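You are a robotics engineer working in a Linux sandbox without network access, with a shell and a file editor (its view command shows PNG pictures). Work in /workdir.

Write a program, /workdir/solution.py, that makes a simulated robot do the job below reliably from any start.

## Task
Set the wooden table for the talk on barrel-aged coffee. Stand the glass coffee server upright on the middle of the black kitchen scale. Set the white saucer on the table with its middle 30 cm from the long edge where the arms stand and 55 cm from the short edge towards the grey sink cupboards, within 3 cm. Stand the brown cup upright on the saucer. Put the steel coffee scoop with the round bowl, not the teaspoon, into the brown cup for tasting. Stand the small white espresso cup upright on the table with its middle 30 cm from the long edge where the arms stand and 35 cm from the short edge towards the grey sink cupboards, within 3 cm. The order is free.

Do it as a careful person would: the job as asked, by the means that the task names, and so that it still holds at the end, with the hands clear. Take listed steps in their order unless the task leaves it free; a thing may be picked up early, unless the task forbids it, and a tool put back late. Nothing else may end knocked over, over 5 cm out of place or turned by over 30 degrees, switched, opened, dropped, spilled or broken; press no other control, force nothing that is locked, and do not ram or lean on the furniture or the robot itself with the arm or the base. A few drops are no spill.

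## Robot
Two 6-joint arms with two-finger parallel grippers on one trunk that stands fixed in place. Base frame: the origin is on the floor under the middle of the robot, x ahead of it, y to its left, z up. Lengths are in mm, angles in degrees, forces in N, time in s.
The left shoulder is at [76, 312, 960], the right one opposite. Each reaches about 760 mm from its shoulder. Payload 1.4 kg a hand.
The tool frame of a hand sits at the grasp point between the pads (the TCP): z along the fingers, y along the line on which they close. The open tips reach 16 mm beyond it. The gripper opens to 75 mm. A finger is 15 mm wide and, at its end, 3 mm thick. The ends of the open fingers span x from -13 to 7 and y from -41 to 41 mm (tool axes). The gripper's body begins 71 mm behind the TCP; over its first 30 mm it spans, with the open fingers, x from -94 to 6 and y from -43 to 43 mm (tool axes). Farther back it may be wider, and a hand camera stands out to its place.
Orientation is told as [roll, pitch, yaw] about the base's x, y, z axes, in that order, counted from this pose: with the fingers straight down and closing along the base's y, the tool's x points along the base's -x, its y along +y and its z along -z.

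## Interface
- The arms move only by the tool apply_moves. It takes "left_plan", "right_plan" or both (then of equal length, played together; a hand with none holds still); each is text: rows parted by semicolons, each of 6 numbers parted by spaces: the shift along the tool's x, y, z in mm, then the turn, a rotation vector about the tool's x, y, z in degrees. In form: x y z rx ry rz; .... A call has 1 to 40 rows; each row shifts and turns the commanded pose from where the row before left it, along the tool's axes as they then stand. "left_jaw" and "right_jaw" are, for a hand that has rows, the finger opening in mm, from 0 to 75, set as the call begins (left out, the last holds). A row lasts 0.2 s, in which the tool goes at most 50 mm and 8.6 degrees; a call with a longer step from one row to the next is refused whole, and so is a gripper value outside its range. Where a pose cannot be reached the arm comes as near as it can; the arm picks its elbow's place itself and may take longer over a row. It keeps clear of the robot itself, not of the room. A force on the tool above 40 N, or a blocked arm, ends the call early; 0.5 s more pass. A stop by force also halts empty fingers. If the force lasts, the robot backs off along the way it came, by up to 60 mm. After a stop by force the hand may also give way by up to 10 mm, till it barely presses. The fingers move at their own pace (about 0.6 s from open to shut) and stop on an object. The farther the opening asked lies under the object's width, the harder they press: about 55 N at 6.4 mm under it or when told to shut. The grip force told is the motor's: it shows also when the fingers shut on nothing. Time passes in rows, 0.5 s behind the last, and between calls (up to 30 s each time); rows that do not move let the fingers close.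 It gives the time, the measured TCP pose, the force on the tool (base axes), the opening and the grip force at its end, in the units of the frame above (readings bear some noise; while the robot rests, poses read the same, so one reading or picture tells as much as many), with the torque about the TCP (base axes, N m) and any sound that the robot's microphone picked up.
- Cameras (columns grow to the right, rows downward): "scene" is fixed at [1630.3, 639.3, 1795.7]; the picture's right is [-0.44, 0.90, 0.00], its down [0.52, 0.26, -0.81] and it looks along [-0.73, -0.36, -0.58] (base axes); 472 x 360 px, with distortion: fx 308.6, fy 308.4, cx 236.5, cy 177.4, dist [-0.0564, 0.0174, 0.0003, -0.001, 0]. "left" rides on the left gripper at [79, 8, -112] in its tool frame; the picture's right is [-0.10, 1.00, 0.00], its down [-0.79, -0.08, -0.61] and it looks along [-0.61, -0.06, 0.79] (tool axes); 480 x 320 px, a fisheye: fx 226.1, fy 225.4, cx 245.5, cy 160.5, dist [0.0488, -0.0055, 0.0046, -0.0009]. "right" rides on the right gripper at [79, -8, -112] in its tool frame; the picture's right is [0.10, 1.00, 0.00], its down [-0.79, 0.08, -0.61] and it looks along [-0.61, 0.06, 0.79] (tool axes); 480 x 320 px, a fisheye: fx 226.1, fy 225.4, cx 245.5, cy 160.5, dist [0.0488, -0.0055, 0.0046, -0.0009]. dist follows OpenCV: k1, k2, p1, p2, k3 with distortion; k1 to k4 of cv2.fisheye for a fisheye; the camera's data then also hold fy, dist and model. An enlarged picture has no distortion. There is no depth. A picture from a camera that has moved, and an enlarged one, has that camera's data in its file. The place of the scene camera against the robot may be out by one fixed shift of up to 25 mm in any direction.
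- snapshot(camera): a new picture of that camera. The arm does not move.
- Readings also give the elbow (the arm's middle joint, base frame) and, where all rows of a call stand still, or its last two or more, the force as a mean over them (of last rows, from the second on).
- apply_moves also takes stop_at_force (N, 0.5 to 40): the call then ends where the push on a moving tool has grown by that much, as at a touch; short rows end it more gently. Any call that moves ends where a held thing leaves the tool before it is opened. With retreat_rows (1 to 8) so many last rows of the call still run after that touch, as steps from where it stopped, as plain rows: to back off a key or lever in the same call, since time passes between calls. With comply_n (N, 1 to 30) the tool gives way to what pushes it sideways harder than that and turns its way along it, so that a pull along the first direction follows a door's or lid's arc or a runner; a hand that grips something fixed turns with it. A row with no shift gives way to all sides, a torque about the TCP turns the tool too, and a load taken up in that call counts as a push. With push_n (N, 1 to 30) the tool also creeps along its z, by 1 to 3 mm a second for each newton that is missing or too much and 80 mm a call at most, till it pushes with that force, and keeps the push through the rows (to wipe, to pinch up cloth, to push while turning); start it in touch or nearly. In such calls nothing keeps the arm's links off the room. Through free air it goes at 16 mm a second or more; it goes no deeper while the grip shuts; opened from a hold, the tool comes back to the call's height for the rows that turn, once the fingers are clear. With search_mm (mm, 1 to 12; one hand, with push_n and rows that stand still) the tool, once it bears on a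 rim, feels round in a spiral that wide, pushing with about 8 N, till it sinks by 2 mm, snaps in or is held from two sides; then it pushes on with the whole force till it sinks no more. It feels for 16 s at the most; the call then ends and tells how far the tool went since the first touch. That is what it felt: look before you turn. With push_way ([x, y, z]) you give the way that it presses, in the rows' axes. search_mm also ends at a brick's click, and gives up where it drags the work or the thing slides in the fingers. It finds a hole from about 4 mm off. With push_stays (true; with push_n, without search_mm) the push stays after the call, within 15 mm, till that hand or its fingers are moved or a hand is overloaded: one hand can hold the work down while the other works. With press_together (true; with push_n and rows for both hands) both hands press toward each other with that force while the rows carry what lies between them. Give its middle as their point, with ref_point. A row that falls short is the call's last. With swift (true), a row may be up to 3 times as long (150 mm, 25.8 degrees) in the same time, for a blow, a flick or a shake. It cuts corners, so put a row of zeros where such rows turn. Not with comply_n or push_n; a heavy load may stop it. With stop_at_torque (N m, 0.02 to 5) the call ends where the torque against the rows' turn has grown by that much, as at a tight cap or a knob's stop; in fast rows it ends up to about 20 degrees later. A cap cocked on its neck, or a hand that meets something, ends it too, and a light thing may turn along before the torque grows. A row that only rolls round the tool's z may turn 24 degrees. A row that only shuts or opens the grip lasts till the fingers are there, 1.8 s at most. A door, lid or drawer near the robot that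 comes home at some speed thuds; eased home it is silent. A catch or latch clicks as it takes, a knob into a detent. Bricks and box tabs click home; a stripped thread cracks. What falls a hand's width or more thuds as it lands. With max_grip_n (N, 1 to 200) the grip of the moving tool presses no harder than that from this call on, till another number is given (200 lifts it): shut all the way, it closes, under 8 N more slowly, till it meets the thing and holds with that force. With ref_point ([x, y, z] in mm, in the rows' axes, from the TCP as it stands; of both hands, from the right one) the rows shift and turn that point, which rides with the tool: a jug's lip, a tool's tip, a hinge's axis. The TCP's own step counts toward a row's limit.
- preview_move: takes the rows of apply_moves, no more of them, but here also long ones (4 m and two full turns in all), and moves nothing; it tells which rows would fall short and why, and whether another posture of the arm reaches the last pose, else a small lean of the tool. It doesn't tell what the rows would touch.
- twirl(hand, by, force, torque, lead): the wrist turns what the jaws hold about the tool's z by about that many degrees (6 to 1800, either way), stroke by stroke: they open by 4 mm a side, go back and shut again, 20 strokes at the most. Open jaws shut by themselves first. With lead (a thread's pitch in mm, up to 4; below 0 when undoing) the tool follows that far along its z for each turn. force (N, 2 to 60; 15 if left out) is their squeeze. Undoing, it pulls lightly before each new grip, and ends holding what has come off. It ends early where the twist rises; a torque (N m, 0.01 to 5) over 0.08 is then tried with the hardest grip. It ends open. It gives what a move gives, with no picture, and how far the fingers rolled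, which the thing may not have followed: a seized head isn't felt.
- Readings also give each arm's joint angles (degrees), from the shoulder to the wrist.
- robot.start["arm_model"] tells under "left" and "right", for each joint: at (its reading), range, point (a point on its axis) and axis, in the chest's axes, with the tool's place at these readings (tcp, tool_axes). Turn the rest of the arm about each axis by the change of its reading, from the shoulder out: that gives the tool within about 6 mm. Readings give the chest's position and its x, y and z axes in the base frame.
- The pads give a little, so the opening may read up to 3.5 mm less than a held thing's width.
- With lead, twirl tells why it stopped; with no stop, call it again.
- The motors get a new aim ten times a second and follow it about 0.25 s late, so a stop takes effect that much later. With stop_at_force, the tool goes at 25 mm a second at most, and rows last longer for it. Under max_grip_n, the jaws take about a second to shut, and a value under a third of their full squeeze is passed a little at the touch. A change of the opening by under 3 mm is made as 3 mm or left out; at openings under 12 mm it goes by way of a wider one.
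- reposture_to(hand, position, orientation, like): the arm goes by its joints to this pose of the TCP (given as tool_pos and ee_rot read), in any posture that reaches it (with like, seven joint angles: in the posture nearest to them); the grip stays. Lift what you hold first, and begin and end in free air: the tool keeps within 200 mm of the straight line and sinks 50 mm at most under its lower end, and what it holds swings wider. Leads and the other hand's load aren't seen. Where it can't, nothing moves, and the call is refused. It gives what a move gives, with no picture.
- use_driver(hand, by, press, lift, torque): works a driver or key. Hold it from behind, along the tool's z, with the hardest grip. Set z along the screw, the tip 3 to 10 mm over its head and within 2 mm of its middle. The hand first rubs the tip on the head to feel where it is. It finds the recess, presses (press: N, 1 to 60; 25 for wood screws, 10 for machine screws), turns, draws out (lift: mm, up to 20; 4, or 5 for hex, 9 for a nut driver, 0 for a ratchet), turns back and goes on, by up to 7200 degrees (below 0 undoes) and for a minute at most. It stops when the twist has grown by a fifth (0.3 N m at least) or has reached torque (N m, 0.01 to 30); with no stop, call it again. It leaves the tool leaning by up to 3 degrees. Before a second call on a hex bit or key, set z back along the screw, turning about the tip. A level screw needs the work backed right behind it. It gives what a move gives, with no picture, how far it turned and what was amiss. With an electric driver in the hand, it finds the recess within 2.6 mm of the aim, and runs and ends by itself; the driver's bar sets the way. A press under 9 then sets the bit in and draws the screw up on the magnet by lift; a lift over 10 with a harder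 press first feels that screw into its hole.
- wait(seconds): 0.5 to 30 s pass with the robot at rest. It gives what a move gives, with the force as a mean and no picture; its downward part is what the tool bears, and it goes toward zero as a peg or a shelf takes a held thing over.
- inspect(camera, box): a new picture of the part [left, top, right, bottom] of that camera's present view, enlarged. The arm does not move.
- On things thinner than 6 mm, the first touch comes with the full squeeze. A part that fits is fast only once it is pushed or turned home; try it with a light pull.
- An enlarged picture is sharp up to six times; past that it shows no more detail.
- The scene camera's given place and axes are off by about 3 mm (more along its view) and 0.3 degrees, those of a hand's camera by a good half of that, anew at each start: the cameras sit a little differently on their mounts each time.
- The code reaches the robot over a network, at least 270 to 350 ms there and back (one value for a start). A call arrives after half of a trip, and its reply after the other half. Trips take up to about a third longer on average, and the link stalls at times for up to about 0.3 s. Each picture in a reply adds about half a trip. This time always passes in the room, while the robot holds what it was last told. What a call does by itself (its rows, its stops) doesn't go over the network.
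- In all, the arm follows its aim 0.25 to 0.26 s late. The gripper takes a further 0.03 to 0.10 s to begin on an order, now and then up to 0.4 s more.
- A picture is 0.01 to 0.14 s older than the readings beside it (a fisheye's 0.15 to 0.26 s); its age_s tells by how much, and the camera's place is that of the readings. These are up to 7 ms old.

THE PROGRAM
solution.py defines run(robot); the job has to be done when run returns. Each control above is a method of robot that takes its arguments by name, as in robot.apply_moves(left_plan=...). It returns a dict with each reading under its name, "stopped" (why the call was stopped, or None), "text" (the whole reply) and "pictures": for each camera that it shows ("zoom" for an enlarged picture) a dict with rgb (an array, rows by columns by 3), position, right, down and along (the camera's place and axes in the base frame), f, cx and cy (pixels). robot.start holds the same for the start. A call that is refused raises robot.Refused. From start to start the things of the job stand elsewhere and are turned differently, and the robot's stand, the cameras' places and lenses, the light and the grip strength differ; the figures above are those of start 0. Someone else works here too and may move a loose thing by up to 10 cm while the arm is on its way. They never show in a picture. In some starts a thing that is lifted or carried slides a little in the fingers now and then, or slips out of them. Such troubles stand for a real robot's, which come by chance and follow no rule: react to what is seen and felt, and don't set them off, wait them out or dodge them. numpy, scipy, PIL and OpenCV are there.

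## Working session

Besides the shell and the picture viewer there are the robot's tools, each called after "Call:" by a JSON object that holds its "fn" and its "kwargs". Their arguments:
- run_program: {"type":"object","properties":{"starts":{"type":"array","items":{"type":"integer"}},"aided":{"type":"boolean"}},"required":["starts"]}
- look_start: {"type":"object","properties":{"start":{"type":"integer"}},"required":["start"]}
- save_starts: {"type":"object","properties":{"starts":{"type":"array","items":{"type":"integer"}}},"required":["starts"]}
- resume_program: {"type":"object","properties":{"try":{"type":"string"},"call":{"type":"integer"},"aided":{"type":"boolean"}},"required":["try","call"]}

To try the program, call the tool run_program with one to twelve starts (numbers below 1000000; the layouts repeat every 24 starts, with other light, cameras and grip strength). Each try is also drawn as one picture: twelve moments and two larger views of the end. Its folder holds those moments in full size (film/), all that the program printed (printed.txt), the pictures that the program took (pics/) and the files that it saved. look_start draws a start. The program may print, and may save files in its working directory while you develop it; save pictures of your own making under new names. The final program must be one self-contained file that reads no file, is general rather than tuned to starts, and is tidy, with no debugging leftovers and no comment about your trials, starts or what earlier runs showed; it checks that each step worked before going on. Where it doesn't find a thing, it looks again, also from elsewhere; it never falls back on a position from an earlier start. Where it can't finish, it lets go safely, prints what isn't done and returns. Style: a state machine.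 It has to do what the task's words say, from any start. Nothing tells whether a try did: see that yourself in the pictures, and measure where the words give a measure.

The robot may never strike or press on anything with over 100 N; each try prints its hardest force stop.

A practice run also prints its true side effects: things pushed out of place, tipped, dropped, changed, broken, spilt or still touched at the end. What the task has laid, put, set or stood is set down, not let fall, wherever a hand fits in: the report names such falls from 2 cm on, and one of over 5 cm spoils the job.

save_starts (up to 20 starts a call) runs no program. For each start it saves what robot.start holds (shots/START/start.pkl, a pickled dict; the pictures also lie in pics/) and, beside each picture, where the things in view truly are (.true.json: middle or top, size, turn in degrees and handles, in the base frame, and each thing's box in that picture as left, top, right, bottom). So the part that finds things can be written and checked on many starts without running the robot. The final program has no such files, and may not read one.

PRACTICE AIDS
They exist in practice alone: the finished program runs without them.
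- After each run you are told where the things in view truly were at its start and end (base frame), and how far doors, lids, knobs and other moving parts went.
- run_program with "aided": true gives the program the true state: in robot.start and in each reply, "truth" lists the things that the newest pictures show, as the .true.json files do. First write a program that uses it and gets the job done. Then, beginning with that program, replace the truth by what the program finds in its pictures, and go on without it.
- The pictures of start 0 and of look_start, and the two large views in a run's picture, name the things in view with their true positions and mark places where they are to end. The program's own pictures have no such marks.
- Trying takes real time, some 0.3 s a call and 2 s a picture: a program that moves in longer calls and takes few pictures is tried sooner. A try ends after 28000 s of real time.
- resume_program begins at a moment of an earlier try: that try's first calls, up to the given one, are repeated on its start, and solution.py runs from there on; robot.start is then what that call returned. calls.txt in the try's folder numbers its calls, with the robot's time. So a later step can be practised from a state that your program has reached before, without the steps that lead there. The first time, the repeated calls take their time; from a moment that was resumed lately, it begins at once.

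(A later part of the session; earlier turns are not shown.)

View /workdir/dev/m.png

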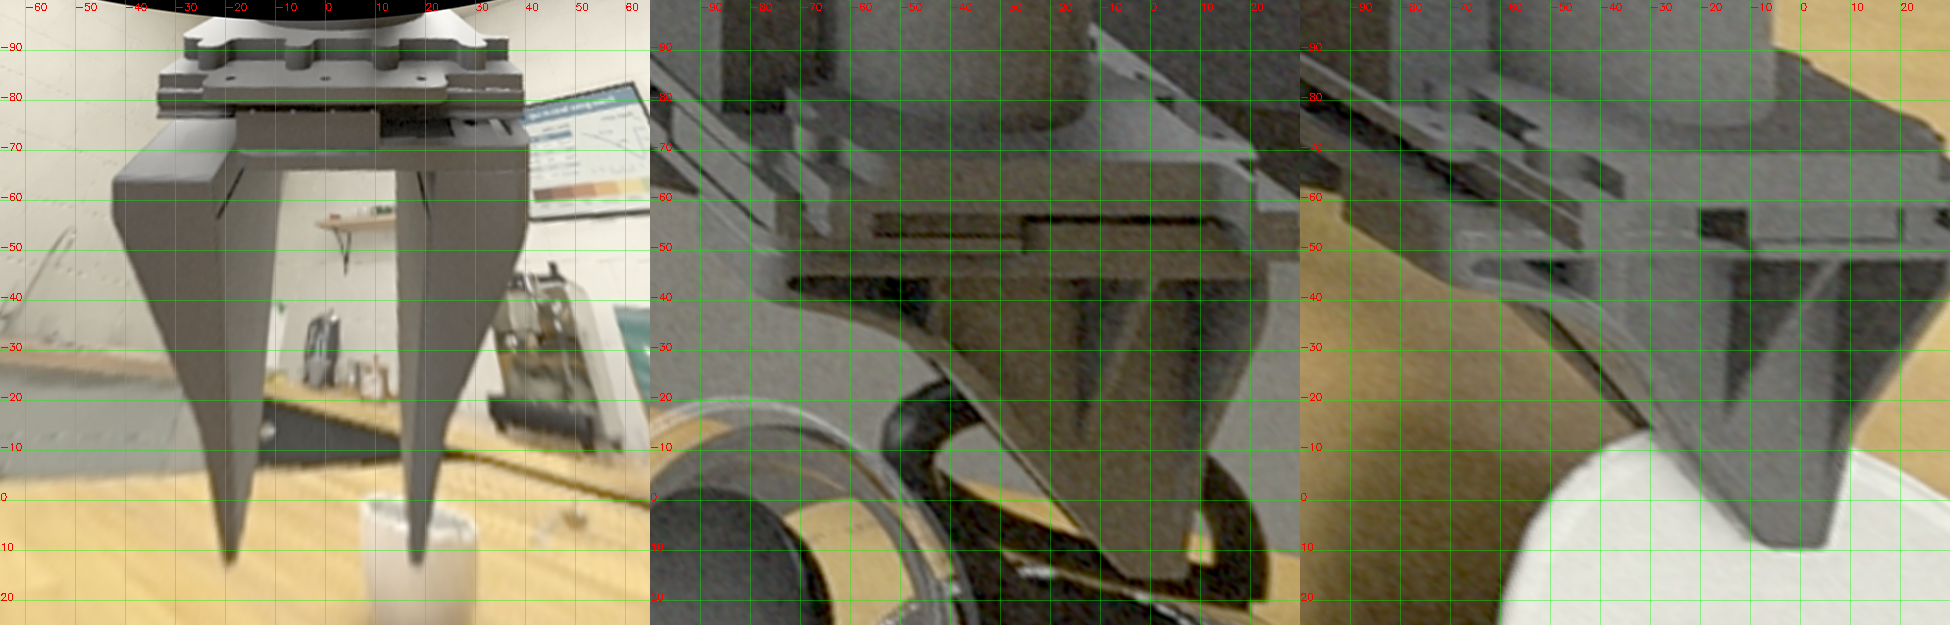

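```bash
cd /workdir && wc -l src/*.py dev/*.py && cat src/00_head.py src/10_arm.py
```

```text
    86 src/00_head.py
   142 src/10_arm.py
   213 src/20_pics.py
   207 src/30_things.py
   100 src/40_rig.py
   277 src/50_plan.py
    17 dev/kin0.py
    10 dev/mont.py
    23 dev/plan_view.py
    32 dev/show.py
  1025 dev/sol.py
    16 dev/summ.py
    11 dev/t1.py
     8 dev/t10.py
    14 dev/t11.py
    19 dev/t12.py
    19 dev/t13.py
    75 dev/t2.py
    28 dev/t3.py
    28 dev/t4.py
    12 dev/t5.py
    15 dev/t6.py
    20 dev/t7.py
     4 dev/t8.py
    62 dev/t9.py
    34 dev/util.py
    25 dev/v0.py
    17 dev/x1.py
    25 dev/x2.py
    24 dev/x3.py
    15 dev/x4.py
   114 dev/x5.py
    63 dev/x_lib.py
  2780 total
"""Set the table for the coffee talk.

The work is done in the table frame: x, y as in the robot's base frame, z above the table top,
in mm and degrees.  The scene camera is fitted to the table's edges and maps the wood grain.
The hand cameras find their true place on that map, which corrects the soft arms' readings.
A state machine then moves one thing at a time and checks each step by sight and by feel.
"""
import itertools
from dataclasses import dataclass, field

import cv2
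import numpy as np
from scipy.spatial.transform import Rotation

TABLE_HEIGHT = 900.0
TABLE_SIZE = np.array([1000.0, 1200.0])
TABLE_THICKNESS = 40.0
HANDS = ("left", "right")


# ---------------------------------------------------------------- geometry

def shift(x=0.0, y=0.0, z=0.0):
    """Translation as a 4x4 pose; arrays give a stack of poses."""
    x, y, z = np.broadcast_arrays(x, y, z)
    pose = np.tile(np.eye(4), x.shape + (1, 1))
    pose[..., 0, 3], pose[..., 1, 3], pose[..., 2, 3] = x, y, z
    return pose


def turn(axis, degrees):
    """Rotation about "x", "y" or "z" as a 4x4 pose; an array gives a stack of poses."""
    angle = np.radians(degrees)
    i, j = {"x": (1, 2), "y": (2, 0), "z": (0, 1)}[axis]
    pose = np.tile(np.eye(4), np.shape(angle) + (1, 1))
    pose[..., i, i] = pose[..., j, j] = np.cos(angle)
    pose[..., j, i] = np.sin(angle)
    pose[..., i, j] = -np.sin(angle)
    return pose


def apply(pose, points):
    """Points (m, 3) under a pose or a stack of poses."""
    return points @ np.swapaxes(pose[..., :3, :3], -1, -2) + pose[..., None, :3, 3]


def nudge(pose, change):
    """The pose shifted by change[:3] and turned about itself by change[3:], in table axes."""
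    change = np.asarray(change, float)
    moved = np.array(np.broadcast_to(pose, change.shape[:-1] + (4, 4)))
    moved[..., :3, :3] = Rotation.from_rotvec(change[..., 3:], degrees=True).as_matrix() @ pose[:3, :3]
    moved[..., :3, 3] += change[..., :3]
    return moved


def difference(start, end):
    """The change with which nudge() leads from start to end."""
    spin = Rotation.from_matrix(end[..., :3, :3] @ np.swapaxes(start[..., :3, :3], -1, -2))
    return np.concatenate([end[..., :3, 3] - start[..., :3, 3], spin.as_rotvec(degrees=True)], -1)


def norm(vectors):
    return np.linalg.norm(vectors, axis=-1)


def wrap(degrees):
    return (degrees + 180.0) % 360.0 - 180.0


def heading(vector):
    return np.degrees(np.arctan2(vector[..., 1], vector[..., 0]))


def grid(*axes):
    """All combinations of the values, one flat array for each axis."""
    return [values.ravel() for values in np.meshgrid(*axes, indexing="ij")]


def ring(radius, height, angles):
    angles = np.radians(angles)
    return np.stack([radius * np.cos(angles), radius * np.sin(angles), np.full(len(angles), height)], -1)


DOWN = turn("y", 180.0)


# ---------------------------------------------------------------- the arms

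UPPER_ARM, FOREARM, FOREARM_RISE, WRIST = 264.0, 245.0, 60.0, 74.0
TOOL_OFFSET = np.array([44.0, 0.0, 166.3])
JOINT_LOW = np.array([-148.0, -88.0, -88.0, -88.0, -88.0, -118.0])
JOINT_HIGH = np.array([148.0, 118.0, 85.0, 88.0, 88.0, 118.0])
STRETCHED = -76.2


def link_frames(side, joints):
    """Frames of shoulder, elbow, wrist pitch, wrist yaw and tool; side is 1 left, -1 right."""
    q = np.moveaxis(joints, -1, 0)
    shoulder = shift(60.0, 300.0 * side, 960.0 - TABLE_HEIGHT) @ turn("z", q[0]) @ shift(20.0) @ turn("y", q[1])
    elbow = shoulder @ shift(z=UPPER_ARM) @ turn("y", q[2])
    pitch = elbow @ shift(FOREARM, 0.0, FOREARM_RISE) @ turn("y", q[3])
    yaw = pitch @ shift(WRIST) @ turn("z", q[4])
    tool = yaw @ turn("x", q[5]) @ turn("y", 90.0) @ shift(*TOOL_OFFSET)
    return shoulder, elbow, pitch, yaw, tool


def solve_joints(side, tool):
    """Joint angles for tool poses, NaN where the arm is too short."""
    wrist = tool[..., :3, 3] - tool[..., :3, :3] @ TOOL_OFFSET - [60.0, 300.0 * side, 960.0 - TABLE_HEIGHT]
    swing = heading(wrist)
    rest = turn("z", -swing) @ tool @ turn("y", -90.0)
    pitch = np.arctan2(-rest[..., 2, 0], rest[..., 0, 0])
    yaw = np.arcsin(np.clip(rest[..., 1, 0], -1.0, 1.0))
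    roll = np.arctan2(-rest[..., 1, 2], rest[..., 1, 1])
    out = norm(wrist[..., :2]) - 20.0 - WRIST * np.cos(pitch)
    up = wrist[..., 2] + WRIST * np.sin(pitch)
    span, lower = np.hypot(out, up), np.hypot(FOREARM, FOREARM_RISE)
    with np.errstate(invalid="ignore"):
        lean = np.arctan2(out, up) - np.arccos((UPPER_ARM ** 2 + span ** 2 - lower ** 2) / (2 * UPPER_ARM * span))
    slope = np.arctan2(FOREARM_RISE, FOREARM) - np.arctan2(up - UPPER_ARM * np.cos(lean), out - UPPER_ARM * np.sin(lean))
    return np.stack([swing, *np.degrees([lean, slope - lean, pitch - slope, yaw, roll])], -1)


def gripper_parts(gap):
    """Corners of the two fingers and of the gripper's body, in the tool frame."""
    finger = np.array([(x, gap / 2 + y, z) for xs, thickness, z in (((-8.0, 7.0), 3.5, 17.0), ((-90.0, 7.0), 24.0, -58.0),
                                                                    ((-90.0, 7.0), 24.0, -71.0))
                       for x in xs for y in (0.0, thickness)])
    body = np.stack(grid([-94.0, 6.0], [-50.0, 50.0], [-62.0, -125.0]), -1)
    return finger, finger * [1, -1, 1], body


class Arm:
    """One arm: its readings, its commanded pose, and how its true pose differs from the readings."""

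    def __init__(self, robot, hand):
        self.hand = hand
        self.side = 1.0 if hand == "left" else -1.0
        self.take_readings(robot.start)
        self.command = self.read_pose
        self.aim = self.joints
        self.bias = np.zeros(6)
        self.mount = np.linalg.inv(self.read_pose) @ camera_pose(robot.start["pictures"][hand])
        self.error = np.zeros(9)
        self.doubt = np.diag(np.array([1.0, 1.0, 1.0, 3.0, 3.0, 4.0, 15.0, 15.0, 5.0]) ** 2)
        self.located = False

    def take_readings(self, reply):
        roll, pitch, yaw = reply[f"{self.hand}_ee_rot"]
        place = np.array(reply[f"{self.hand}_tool_pos"]) - [0.0, 0.0, TABLE_HEIGHT]
        self.read_pose = shift(*place) @ turn("z", yaw) @ turn("y", pitch) @ turn("x", roll) @ DOWN
        q, side = reply[f"{self.hand}_joint angles"], self.side
        self.joints = np.array([-side * q[0], q[1], q[3] - 90.0, q[4], side * (q[5] - 90.0), -side * q[6]])
        self.gap = reply[f"{self.hand}_finger_gap"]

    def frames(self, joints, error=None):
        """True link frames at these joint readings."""
        error = self.error if error is None else error
        return [shift(*error[6:]) @ frame for frame in link_frames(self.side, joints + error[:6])]

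    def pose(self, joints=None):
        return self.frames(self.joints if joints is None else joints)[-1]

    def solve(self, pose):
        """Joint readings at which the tool truly has this pose."""
        return solve_joints(self.side, shift(*-self.error[6:]) @ pose) - self.error[:6]

    def solve_near(self, pose):
        """Like solve, but the tool leans forward by up to 9 degrees where the wrist cannot bend further down."""
        joints, leaned, lean = self.solve(pose), np.array(pose), 0.0
        for _ in range(3):
            lean = np.clip(lean + 0.8 * np.nan_to_num(joints[..., 3] - JOINT_HIGH[3] + 4.0), 0.0, 9.0)
            if not np.any(lean):
                break
            swing = np.nan_to_num(joints[..., 0])
            leaned[..., :3, :3] = (turn("z", swing) @ turn("y", -lean) @ turn("z", -swing) @ pose)[..., :3, :3]
            joints = self.solve(leaned)
        return joints

    def learn(self, joints, camera, information):
        """Kalman update of the joint and base errors from a measured pose of the hand camera."""
        self.doubt = self.doubt + np.diag(np.array([0.25, 0.3, 0.3, 0.6, 0.5, 0.5, 0.7, 0.7, 0.7]) ** 2)
        before, known = self.error.copy(), np.linalg.inv(self.doubt)
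        for _ in range(3):
            poses = np.array([self.frames(joints, self.error + step)[-1] @ self.mount
                              for step in np.vstack([np.zeros(9), 0.1 * np.eye(9)])])
            slope = difference(poses[0], poses[1:]).T / 0.1
            self.doubt = np.linalg.inv(known + slope.T @ information @ slope)
            miss = difference(poses[0], camera) + slope @ (self.error - before)
            self.error = before + self.doubt @ slope.T @ information @ miss
        self.located = True

    def rows(self, path):
        """Rows for apply_moves through these joint angles, and the commanded poses they lead to."""
        rows, poses = [], [self.command]
        for pose in link_frames(self.side, path)[-1]:
            step = np.round(difference(np.eye(4), np.linalg.inv(poses[-1]) @ pose), 2)
            rows.append(" ".join(f"{value:.2f}" for value in step))
            poses.append(poses[-1] @ nudge(np.eye(4), step))
        return ";".join(rows), np.array(poses)

    def adopt_stop(self, poses):
        """After a stop the commanded pose lies on the rows' line, as far along as the tool got."""
        line = np.concatenate([nudge(a, np.linspace(0, 1, 20)[:, None] * difference(a, b))
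                               for a, b in zip(poses, poses[1:])])
        self.command = line[np.argmin(norm(difference(line, self.read_pose) * [1, 1, 1, 2, 2, 2]))]
        self.aim = self.joints
        self.bias = np.zeros(6)


def pace(side, waypoints, step):
    """Joint angles for each row along the waypoints, at most step mm apart, easing in and out."""
    if len(waypoints) < 2:
        return waypoints
    knots = np.arange(len(waypoints))
    fine = np.linspace(0, knots[-1], 24 * knots[-1] + 1)
    joints = np.stack([np.interp(fine, knots, values) for values in waypoints.T], -1)
    poses = link_frames(side, joints)[-1]
    change = difference(poses[:-1], poses[1:])
    length = np.r_[0.0, np.cumsum(np.maximum(norm(change[:, :3]), 5.7 * norm(change[:, 3:])) + 1e-6)]
    speeds = np.ones(1)
    while speeds.sum() * step < length[-1]:
        count = np.arange(len(speeds) + 1)
        speeds = np.minimum(1.0, 0.4 * (1 + np.minimum(count, count[::-1])))
    along = np.cumsum(speeds) / speeds.sum() * length[-1]
    return np.stack([np.interp(along, length, values) for values in joints.T], -1)
```

```bash
cd /workdir && cat src/20_pics.py src/40_rig.py
```

```text
# ---------------------------------------------------------------- pictures and the table

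def camera_pose(shot):
    pose = shift(*(np.array(shot["position"]) - [0.0, 0.0, TABLE_HEIGHT]))
    pose[:3, :3] = Rotation.from_matrix(np.array([shot["right"], shot["down"], shot["along"]]).T).as_matrix()
    return pose


def blur(image, width):
    return cv2.GaussianBlur(image, (0, 0), width)


def band_pass(image, mask, fine, coarse):
    """Detail between two blur widths, from the masked pixels alone."""
    weight = mask.astype(np.float32)
    low = [blur(image * weight, width) / (blur(weight, width) + 1e-4) for width in (fine, coarse)]
    return (low[0] - low[1]) * weight


def shrink(mask, pixels):
    return cv2.erode(mask.astype(np.uint8), np.ones((2 * pixels + 1,) * 2), borderValue=0) > 0


class Picture:
    """A picture with its camera's pose, split into the channels that the searches use."""

    def __init__(self, shot, pose):
        self.shot, self.pose = shot, pose
        red, green, blue = np.moveaxis(blur(shot["rgb"].astype(np.float32), 0.7), -1, 0)
        warmth = (red - blue) / (red + blue + 20.0)
        warm = (warmth > 0.18) & (green > 0.55 * red) & (green < 0.97 * red) & (red > 50.0)
        usual = np.median(warmth[warm]) if warm.sum() > 500 else 0.45
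        self.wood = shrink(warm & (warmth > 0.55 * usual), 2)
        self.channels = {
            "plain": 1.0 - warmth / usual,
            "light": np.log(0.3 * red + 0.7 * green + 8.0),
            "white": np.log(blue + 15.0),
        }
        self.channels["dark"] = -self.channels["light"]
        self.channels["cool"] = blue - red
        self.visible = np.ones(red.shape, np.float32)

    def project(self, points, pose=None):
        pose = self.pose if pose is None else pose
        x, y, z = np.moveaxis(((points - pose[:3, 3]) @ pose[:3, :3]).astype(np.float32), -1, 0)
        shot, radius = self.shot, np.hypot(x, y) + 1e-6
        if shot.get("model") == "fisheye":
            angle = np.minimum(np.arctan2(radius, z), 1.5)
            scale = angle * np.polyval(np.r_[shot["dist"][::-1], 1.0], angle ** 2) / radius
        else:
            scale = 1.0 / np.maximum(z, 1.0)
            if "dist" in shot:
                scale = scale * np.polyval(np.r_[shot["dist"][1::-1], 1.0], np.minimum(radius * scale, 1.5) ** 2)
        return np.stack([shot["cx"] + shot["f"] * x * scale,
                         shot["cy"] + shot.get("fy", shot["f"]) * y * scale], -1).astype(np.float32)

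    @staticmethod
    def sample(image, pixels):
        """Values of the image at an (n, m, 2) array of pixels, zero outside it."""
        return cv2.remap(image.astype(np.float32, copy=False), pixels, None, cv2.INTER_LINEAR)

    def hide(self, corners):
        """Leave the outline of a convex body out of all searches."""
        edges = np.linspace(corners[:, None], corners[None], 8).reshape(-1, 3)
        hull = cv2.convexHull(np.clip(self.project(edges), -2000, 2000).astype(np.int32))
        cv2.fillConvexPoly(self.visible, hull, 0.0)
        cv2.polylines(self.visible, [hull], True, 0.0, 5)


class Table:
    """The table top: where its edges are, and a map of its grain as the scene camera sees it."""

    CELL = 2.0

    def __init__(self, overview):
        self.camera = overview.pose
        self.corner = self.rough_corner(overview)
        self.fit_edges([overview])

    @staticmethod
    def rough_corner(picture):
        """The corner with the least x and y, as the best fit of the top's outline to the wood."""
        cell, origin, border = 10.0, np.array([0.0, -1400.0]), 5
        x, y = np.meshgrid(np.arange(0.0, 1800.0, cell), np.arange(0.0, 2800.0, cell), indexing="ij")
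        pixels = picture.project(np.stack([x + origin[0], y + origin[1], 0 * x], -1))
        votes = picture.sample(2.0 * picture.wood - 1.0, pixels)
        outline = np.pad(np.ones((TABLE_SIZE / cell).astype(int), np.float32), border, constant_values=-1.0)
        fit = cv2.matchTemplate(votes, outline, cv2.TM_CCORR)
        return origin + (np.array(np.unravel_index(fit.argmax(), fit.shape)) + border) * cell

    def outline(self):
        """Points of the table's outline as the scene camera sees it, and their outward directions."""
        points, normals = [], []
        for axis, far in itertools.product((0, 1), (0, 1)):
            normal = np.eye(3)[axis] * (2 * far - 1)
            edge = np.zeros((60, 3))
            edge[:, axis] = self.corner[axis] + far * TABLE_SIZE[axis]
            edge[:, 1 - axis] = self.corner[1 - axis] + np.linspace(0.06, 0.94, 60) * TABLE_SIZE[1 - axis]
            edge[:, 2] = -TABLE_THICKNESS if (self.camera[:3, 3] - edge[0]) @ normal > 0 else 0.0
            points.append(edge)
            normals.append(np.tile(normal, (60, 1)))
        return np.concatenate(points), np.concatenate(normals)

    def edge_misses(self, picture, points, normals, reach):
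        """How far outside the points the wood ends in this picture, and where that is plain to see."""
        offsets = np.arange(-reach - 8.0, reach + 8.1, 0.5)
        pixels = picture.project(points[:, None] + offsets[:, None] * normals[:, None], self.camera)
        plain, cool = (picture.sample(picture.channels[name], pixels) for name in ("plain", "cool"))
        rough = cv2.blur(np.gradient(plain, axis=1), (9, 1))[:, 16:-16].argmax(1) + 16
        window = np.arange(len(points))[:, None], rough[:, None] + np.arange(-16, 17)
        plain, rise = plain[window], np.gradient(cool, axis=1)[window].clip(0.0) ** 2 + 1e-9
        good = (picture.sample(picture.visible, pixels).min(1) > 0.99) & (plain[:, 0] < 0.45)
        return (rise * offsets[window[1]]).sum(1) / rise.sum(1), good & (plain[:, -1] - plain[:, 0] > 0.3)

    def fit_edges(self, pictures):
        """Correct the scene camera's height and axes, and the table's place, by the table's outline."""
        given = camera_pose(pictures[0].shot)
        sureness = np.diag(1.0 / np.array([200.0, 200.0, 5.0, 0.07, 0.07, 0.2]) ** 2)
        for reach in (40.0, 25.0, 12.0, 8.0):
            points, normals = self.outline()
            ray = points - self.camera[:3, 3]
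            slope = normals - np.outer((normals * ray).sum(1) / ray[:, 2], [0.0, 0.0, 1.0])
            slope = np.tile(np.hstack([slope, np.radians(np.cross(ray, slope))]), (len(pictures), 1))
            miss, good = np.hstack([self.edge_misses(picture, points, normals, reach) for picture in pictures])
            weight = good * np.repeat([min(1.0, picture.shot["f"] / 1000.0) for picture in pictures], len(points))
            change = np.zeros(6)
            for width in (20.0, 10.0, 5.0, 3.0, 2.0, 2.0):
                trusted = slope.T * weight / (1.0 + ((miss + slope @ change) / width) ** 2) ** 2
                change = -np.linalg.solve(trusted @ slope + sureness,
                                          trusted @ miss + sureness @ difference(given, self.camera))
            self.corner = self.corner - change[:2]
            self.camera = nudge(self.camera, np.r_[0.0, 0.0, change[2:]])
        for picture in pictures:
            picture.pose = self.camera

    def point(self, from_long_edge, from_short_edge):
        """Measured from the edge where the arms stand and the edge at their right, by the sink."""
        return self.corner + [from_long_edge, from_short_edge]

    def margin(self, points):
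        """How far points lie inside the table's edges."""
        inside = points[..., :2] - self.corner
        return np.minimum(inside, TABLE_SIZE - inside).min(-1)

    def start_map(self):
        x, y = np.meshgrid(*[np.arange(6.0, size - 5.0, self.CELL) for size in TABLE_SIZE], indexing="ij")
        self.cells = np.stack([x + self.corner[0], y + self.corner[1], 0 * x], -1)
        self.grain = np.zeros(x.shape, np.float32)
        self.mapped = np.zeros(x.shape, np.float32)

    @staticmethod
    def from_above(picture, cells, pose=None):
        """Brightness of the table at these cells, and where the picture shows bare wood."""
        pixels = picture.project(cells, pose)
        return picture.sample(picture.channels["light"], pixels), picture.sample(picture.wood, pixels) > 0.99

    def add_to_map(self, picture):
        light, bare = self.from_above(picture, self.cells)
        self.mapped += bare
        self.grain += (band_pass(light, bare, 0.3, 12.0) - self.grain) * bare / np.maximum(self.mapped, 1.0)

    def locate(self, picture, wide):
        """True pose of a hand camera and its information matrix, by the grain; None if unsure."""
        eye = picture.pose[:3, 3]
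        near = norm(self.cells[..., :2] - eye[:2]) < np.clip(2.3 * eye[2], 240.0, 450.0)
        if near.sum() < 2000:
            return None
        window = np.ix_(near.any(1), near.any(0))
        cells, grain, near = self.cells[window], self.grain[window], near[window]
        usable = near & (self.mapped[window] > 0)
        fits = [self.align(picture, pose, cells, grain, usable)
                for pose in self.guesses(picture, cells, grain, usable, wide)]
        match, pose, information = max(fits, key=lambda fit: fit[0])
        return (pose, information) if match > 0.6 else None

    def guesses(self, picture, cells, grain, usable, wide):
        """The camera poses near the expected one whose view correlates best with the map."""
        turns, pad = ((-6.0, -3.0, 0.0, 3.0, 6.0), 12) if wide else ((-2.0, 0.0, 2.0), 3)
        known = np.pad(np.clip(band_pass(grain, usable, 2.0, 10.0)[::2, ::2], -0.06, 0.06), pad)
        found = []
        for spin in itertools.product(turns, repeat=3):
            light, bare = self.from_above(picture, cells[::2, ::2], nudge(picture.pose, (0.0, 0.0, 0.0) + spin))
            seen = np.clip(band_pass(light, bare, 1.0, 5.0), -0.06, 0.06)
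            energy = cv2.matchTemplate(known ** 2, bare.astype(np.float32), cv2.TM_CCORR).clip(0.0) + 0.01
            match = cv2.matchTemplate(known, seen, cv2.TM_CCORR) / np.sqrt(energy * ((seen ** 2).sum() + 0.01))
            offset = (np.array(np.unravel_index(match.argmax(), match.shape)) - pad) * 2 * self.CELL
            found.append((match.max(), np.r_[offset, 0.0, spin]))
        found.sort(key=lambda guess: -guess[0])
        return [nudge(picture.pose, change) for _, change in found[:3 if wide else 2]]

    def align(self, picture, pose, cells, grain, usable):
        """Gauss-Newton fit of the camera pose to the map: correlation, pose, information matrix."""
        sureness = np.diag(1.0 / np.array([15.0, 15.0, 10.0, 4.0, 4.0, 4.0]) ** 2)
        for fine, coarse in [(3.0, 12.0)] * 4 + [(1.2, 8.0)] * 8:
            light, bare = self.from_above(picture, cells, pose)
            inner = shrink(bare & usable, 2)
            if inner.sum() < 1000:
                return 0.0, pose, None
            seen, known = (band_pass(image, bare & usable, fine, coarse) for image in (light, grain))
            seen *= np.median(abs(known[inner])) / (np.median(abs(seen[inner])) + 1e-6)
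            along_x, along_y = (slope[inner] for slope in np.gradient((seen + known) / 2, self.CELL))
            seen, known, ray = seen[inner], known[inner], cells[inner] - pose[:3, 3]
            slope = np.stack([along_x, along_y, -(along_x * ray[:, 0] + along_y * ray[:, 1]) / ray[:, 2]], -1)
            slope = np.hstack([slope, np.radians(np.cross(ray, slope))])
            noise = 1.5 * np.median(abs(seen - known)) + 1e-4
            weight = 1.0 / (1.0 + ((seen - known) / (2 * noise)) ** 2) / (25.0 * (noise * fine) ** 2)
            information = (slope.T * weight) @ slope
            pull = (slope.T * weight) @ (seen - known) + sureness @ difference(pose, picture.pose)
            pose = nudge(pose, 1.3 * np.linalg.solve(information + sureness, pull))
        match = (weight * seen) @ known / np.sqrt((weight * seen) @ seen * ((weight * known) @ known) + 1e-9)
        return match, pose, information


# ---------------------------------------------------------------- the robot's controls

class Interrupted(Exception):
    """A move was stopped, or a check on the way failed."""


class Rig:
    """Moves the arms and takes pictures whose poses are known in the table frame."""

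    def __init__(self, robot):
        self.robot = robot
        self.arms = [Arm(robot, hand) for hand in HANDS]
        self.overview = None
        self.table = None

    def move(self, paths, step=44.0, jaw=None, bias=None, **options):
        """Take arms through lists of joint angles together; bias is added on top by the end."""
        rows = {}
        for arm, path in paths.items():
            waypoints = np.vstack([arm.aim, path])
            final = arm.bias if bias is None else bias
            rows[arm] = pace(arm.side, waypoints + np.linspace(arm.bias, final, len(waypoints)), step)
            arm.aim, arm.bias = waypoints[-1], final
        for first in range(0, max(len(joints) for joints in rows.values()), 40):
            count = min(40, max(len(joints) for joints in rows.values()) - first)
            poses = {}
            for arm, joints in rows.items():
                part = joints[np.minimum(first + np.arange(count), len(joints) - 1)]
                options[f"{arm.hand}_plan"], poses[arm] = arm.rows(part)
                if jaw is not None:
                    options[f"{arm.hand}_jaw"] = float(jaw)
            reply = self.robot.apply_moves(**options)
            for arm in self.arms:
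                arm.take_readings(reply)
            for arm in rows:
                if reply["stopped"]:
                    arm.adopt_stop(poses[arm])
                else:
                    arm.command = poses[arm][-1]
            if reply["stopped"]:
                raise Interrupted(reply["stopped"])

    def settle(self, arm, rounds=3):
        """Add to the command until the soft arm stands where it was sent."""
        for _ in range(rounds):
            miss = difference(arm.pose(), arm.pose(arm.aim))
            if norm(miss[:3]) < 1.5 and norm(miss[3:]) < 1.0:
                return
            self.move({arm: [arm.aim]}, step=15.0, bias=arm.bias + 0.8 * (arm.aim - arm.joints))

    def find_table(self):
        """Fit the scene camera to the table and map the grain; returns the pictures of the top."""
        shot = self.robot.snapshot(camera="scene")["pictures"]["scene"]
        self.overview = Picture(shot, camera_pose(shot))
        self.table = Table(self.overview)
        pictures = self.scan()
        self.table.fit_edges([self.overview] + pictures)
        self.table.start_map()
        for picture in pictures:
            self.table.add_to_map(picture)
        return pictures

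    def enlarge(self, low, high):
        """An enlarged scene picture of the box between two pixels."""
        height, width = self.overview.visible.shape
        size = np.minimum(np.ceil(high - low), [width, height])
        low = np.clip(np.floor(low), 0, [width, height] - size)
        reply = self.robot.inspect(camera="scene", box=[int(value) for value in (*low, *(low + size))])
        return Picture(reply["pictures"]["zoom"], self.table.camera)

    def scan(self):
        """Enlarged scene pictures that cover the part of the table within the arms' reach."""
        x, y = grid(np.arange(-30.0, 800.0, 30.0), np.arange(-30.0, TABLE_SIZE[1] + 31.0, 30.0))
        pixels = self.overview.project(np.stack([x + self.table.corner[0], y + self.table.corner[1], 0 * x], -1))
        height, width = self.overview.visible.shape
        pixels = pixels[((pixels > 0) & (pixels < [width, height])).all(1)]
        size = np.array([width, height]) * np.clip(self.overview.shot["f"] / 1100.0, 0.2, 0.34)
        pictures = []
        while len(pixels) > 6:
            top = pixels[:, 1].min()
            low = np.array([pixels[pixels[:, 1] < top + size[1] - 12, 0].min(), top]) - 4
            pictures.append(self.enlarge(low, low + size))
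            pixels = pixels[~((pixels > low) & (pixels < low + size - 8)).all(1)]
        return pictures

    def look(self, arm):
        """A picture of the hand camera, which also corrects what is known of the arm's true pose."""
        shot = self.robot.snapshot(camera=arm.hand)["pictures"][arm.hand]
        joints = solve_joints(arm.side, camera_pose(shot) @ np.linalg.inv(arm.mount))
        picture = Picture(shot, arm.pose(joints) @ arm.mount)
        fit = self.table.locate(picture, wide=not arm.located)
        if fit is not None:
            arm.learn(joints, *fit)
            picture.pose = arm.pose(joints) @ arm.mount
        picture.located = fit is not None
        for corners in gripper_parts(arm.gap):
            picture.hide(apply(arm.pose(joints), corners))
        return picture
```

```bash
cd /workdir && cat src/30_things.py
```

```text
# ---------------------------------------------------------------- the things and how they look

AROUND = np.arange(0.0, 360.0, 15.0)
NEAR_SIDE = np.arange(-90.0, 91.0, 15.0)
FAR_SIDE = NEAR_SIDE + 180.0


@dataclass
class Contrast:
    """Pairs of points; at the first of a pair the channel is higher, by about the given size."""
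    channel: str
    size: float
    high: np.ndarray
    low: np.ndarray
    weight: float = 1.0


def rim(channel, size, radius, height, angles=AROUND, gaps=(1.3, 3.5), weight=1.0):
    """A round edge with the higher values inside it (outside, for negative gaps)."""
    high, low = (np.vstack([ring(radius + sign * gap, height, angles) for gap in gaps]) for sign in (-1, 1))
    return Contrast(channel, size, high, low, weight)


def curve(corners, count):
    """Evenly spread points on a line through (x, z) corners in a thing's plane of symmetry."""
    corners = np.array(corners, float)
    length = np.r_[0.0, np.cumsum(norm(np.diff(corners, axis=0)))]
    x, z = (np.interp(np.linspace(0, length[-1], count), length, values) for values in corners.T)
    return np.stack([x, 0 * x, z], -1)


def oblong(half_x, half_y, height, gap):
    """Points along the straight sides of a rectangle that is grown by gap."""
    t = np.linspace(-0.8, 0.8, 7)
    sides = [np.stack([x + 0 * t, y + 0 * t, height + 0 * t], -1) for sign in (-1, 1)
             for x, y in ((sign * (half_x + gap), t * half_y), (t * half_x, sign * (half_y + gap)))]
    return np.vstack(sides)


@dataclass(eq=False)
class Thing:
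    """A thing's shape in its own frame (origin under its axis, handle along x) and where it is.

    body: contrasts that look alike from all sides, given with x towards the camera.
    faces: contrasts that turn with the thing.
    handle: middle line of the handle, with its channel, contrast and the width of its flanks.
    discs: (radius, height) of slices through the body.
    blocks: upright boxes (x, half length, half width, corner radius, top) that enclose it.
    """
    name: str
    body: list
    discs: list
    blocks: list
    faces: list = field(default_factory=list)
    handle: tuple = None
    pose: np.ndarray = None
    rests_on: object = None
    grips: object = None
    lift: float = 25.0
    upright: bool = True

    @property
    def place(self):
        return self.pose[:2, 3]


def make_things():
    saucer = Thing(
        "saucer",
        body=[rim("white", 0.6, 74.7, 19.0, weight=3.0),
              Contrast("white", 0.6, ring(58.0, 14.0, AROUND), ring(100.0, 0.0, AROUND))],
        discs=[(32.0, 1.0), (54.0, 10.0), (75.0, 19.0)],
        blocks=[(0.0, 0.0, 0.0, 75.0, 20.0)])
    cup = Thing(
        "brown cup",
        body=[rim("white", 0.6, 49.5, 58.5, weight=3.0),
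              rim("light", 0.15, 45.0, 58.5, gaps=(-2.2,)),
              Contrast("dark", 0.6, ring(46.5, 42.0, NEAR_SIDE / 2), ring(44.0, 50.0, 180.0 + NEAR_SIDE / 2))],
        discs=[(24.0, 1.0), (36.0, 14.0), (45.0, 32.0), (48.0, 45.0), (49.5, 59.0)],
        blocks=[(0.0, 0.0, 0.0, 50.0, 59.0), (58.0, 12.0, 0.0, 6.0, 52.0)],
        handle=(curve([(53, 48), (63, 48), (71, 40), (71, 30), (64, 21), (50, 18)], 12), "dark", 0.4, 7.5))
    espresso = Thing(
        "espresso cup",
        body=[rim("white", 0.5, 36.5, 43.5, weight=3.0),
              rim("light", 0.15, 32.2, 43.5, gaps=(-2.2,)),
              Contrast("plain", 0.4, ring(24.0, 43.5, AROUND), ring(70.0, 10.0, AROUND))],
        discs=[(20.0, 1.0), (28.0, 10.0), (34.0, 24.0), (36.5, 44.0)],
        blocks=[(0.0, 0.0, 0.0, 37.0, 44.0), (44.0, 8.0, 0.0, 5.0, 39.0)],
        handle=(curve([(40, 36), (48, 35), (53, 29), (53, 21), (48, 14), (38, 11)], 12), "white", 0.25, 6.0))
    server = Thing(
        "server",
        body=[rim("dark", 0.6, 59.0, 13.0, NEAR_SIDE, weight=1.5),
              rim("dark", 0.6, 51.0, 42.0, [-110.0, -100.0, 100.0, 110.0], gaps=(3.0, 6.0), weight=0.5),
              rim("dark", 0.6, 43.0, 108.0, FAR_SIDE),
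              rim("dark", 0.5, 42.0, 112.0, NEAR_SIDE * 0.8, gaps=(-2.5, -5.0), weight=0.7),
              rim("dark", 0.5, 21.5, 125.0),
              Contrast("dark", 1.0, ring(43.0, 98.0, NEAR_SIDE), ring(90.0, 0.0, NEAR_SIDE))],
        discs=[(52.0, 2.0), (62.0, 15.0), (54.0, 42.0), (47.0, 65.0), (43.0, 88.0), (44.0, 117.0)],
        blocks=[(0.0, 0.0, 0.0, 62.0, 45.0), (0.0, 0.0, 0.0, 54.0, 85.0), (-4.0, 3.0, 0.0, 44.0, 120.0),
                (0.0, 0.0, 0.0, 22.0, 129.0), (64.0, 15.0, 0.0, 6.0, 114.0)],
        handle=(curve([(52, 111), (58, 109), (66, 102), (74, 89), (79, 74), (79.5, 60), (76, 48), (69, 40)], 16),
                "dark", 0.5, 9.0))
    scoop = Thing(
        "scoop",
        body=[rim("plain", 0.4, 19.7, 24.0, weight=2.0),
              Contrast("plain", 0.4, ring(10.0, 24.0, AROUND), ring(42.0, 8.0, AROUND))],
        discs=[(18.0, 1.0), (20.0, 12.0), (20.0, 24.0)],
        blocks=[(0.0, 0.0, 0.0, 21.0, 25.0), (48.0, 26.0, 0.0, 5.0, 25.0), (98.0, 24.0, 0.0, 6.0, 19.0)],
        handle=(curve([(26, 23), (124, 8)], 16), "plain", 0.3, 8.0))
    display = np.array([[-88.0, y, 18.0] for y in (-26.0, -22.0, 22.0, 26.0)])
    scale = Thing(
        "scale",
        body=[Contrast("plain", 0.5, ring(78.0, 18.0, AROUND), ring(150.0, 0.0, AROUND))],
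        faces=[Contrast("plain", 0.5, *[np.vstack([oblong(110.0, 85.0, 14.0, sign * gap) for gap in (3.0, 8.0)])
                                        for sign in (-1, 1)], weight=3.0),
               Contrast("light", 0.6, display, display + [26.0, 0.0, 0.0], weight=0.5)],
        discs=[(85.0, 18.0)],
        blocks=[(0.0, 95.0, 70.0, 15.0, 19.0), (-86.0, 0.0, 55.0, 10.0, 23.0)])
    return saucer, cup, espresso, server, scale, scoop


def channel_at(picture, channel, points):
    """Values of a channel at (n, m, 3) points, and whether the picture shows them."""
    pixels = picture.project(points)
    return picture.sample(picture.channels[channel], pixels), picture.sample(picture.visible, pixels) > 0.99


def contrast_votes(contrasts, poses, picture):
    """For each pose, the weighted sum of the contrasts' agreement and the share of them in view."""
    agreement, seen = np.zeros(len(poses)), np.zeros(len(poses))
    total = sum(contrast.weight for contrast in contrasts)
    for contrast in contrasts:
        high, high_seen = channel_at(picture, contrast.channel, apply(poses, contrast.high))
        low, low_seen = channel_at(picture, contrast.channel, apply(poses, contrast.low))
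        both = high_seen & low_seen
        agreement += (np.tanh((high - low) / contrast.size) * both).mean(1) * contrast.weight / total
        seen += both.mean(1) * contrast.weight / total
    return agreement, seen


def body_votes(thing, poses, picture):
    eye = apply(np.linalg.inv(poses), picture.pose[None, :3, 3])[:, 0]
    return contrast_votes(thing.body, poses @ turn("z", heading(eye)), picture)


def turn_votes(thing, poses, picture):
    """Like body_votes, for the parts that tell how the thing is turned."""
    if thing.handle is None:
        return contrast_votes(thing.faces, poses, picture)
    line, channel, size, flank = thing.handle
    eye = apply(np.linalg.inv(poses), picture.pose[None, :3, 3])
    ray = line - eye
    across = np.cross(np.gradient(line, axis=0), ray)
    across *= flank / (norm(across)[..., None] + 1e-6)
    middle, seen = channel_at(picture, channel, apply(poses, line))
    for radius, height in thing.discs:
        seen &= norm(eye[..., :2] + ray[..., :2] * (height - eye[..., 2:]) / ray[..., 2:]) > radius + 2.0
    sides = [channel_at(picture, channel, apply(poses, line + sign * across))[0] for sign in (-1, 1)]
    step = (middle - np.maximum(*sides) + middle - np.mean(sides, 0)) / 2
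    return (np.tanh(step / size) * seen).mean(1), seen.mean(1)


def tally(votes, thing, poses, pictures):
    """Agreement and share in view, summed over pictures; sharper pictures count for more."""
    agreement = seen = 0.0
    for picture in pictures:
        sharpness = np.minimum(1.0, 1.3 * picture.shot["f"] / norm(poses[:, :3, 3] - picture.pose[:3, 3])) ** 2
        more_agreement, more_seen = votes(thing, poses, picture)
        agreement, seen = agreement + sharpness * more_agreement, seen + sharpness * more_seen
    return agreement, seen


def likeness(thing, poses, pictures, turned=True):
    """How well the pictures show the thing at each pose: about 0 for not at all, up to 1."""
    agreement, seen = tally(body_votes, thing, poses, pictures)
    score = agreement / np.maximum(seen, 0.5)
    if turned and (thing.handle or thing.faces):
        agreement, seen = tally(turn_votes, thing, poses, pictures)
        score = score + 0.5 * (agreement - 0.3 * seen) / max(np.max(seen), 0.5)
    return score


def polish(thing, pose, pictures, steps, spread=np.inf):
    """Climb to the best pose nearby, moving along the axes that have a step."""
    moves = np.array(list(itertools.product(*[(0.0, -step, step) if step else (0.0,) for step in steps])))
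    change = np.zeros(6)
    for size in (1.0, 1.0, 1.0, 0.5, 0.5, 0.25, 0.25, 0.12):
        changes = change + size * moves
        scores = likeness(thing, nudge(pose, changes), pictures)
        best = np.argmax(scores - 0.01 * ((changes / spread) ** 2).sum(1))
        change = changes[best]
    return nudge(pose, change), scores[best]


def search(thing, pictures, places, height):
    """The best upright pose of the thing at one of the places, and its likeness."""
    poses = shift(places[:, 0], places[:, 1], height)
    scores = likeness(thing, poses, pictures, turned=False)
    poses = poses[np.argsort(-scores)[:150 if thing.faces else 40]]
    steps = (2.5, 2.5, 0.0, 0.0, 0.0, 0.0)
    if thing.handle or thing.faces:
        poses = (poses[:, None] @ turn("z", np.arange(0.0, 360.0, 4.0))).reshape(-1, 4, 4)
        poses = poses[np.argsort(-likeness(thing, poses, pictures))]
        steps = (2.5, 2.5, 0.0, 0.0, 0.0, 2.5)
    return polish(thing, poses[0], pictures, steps)
```

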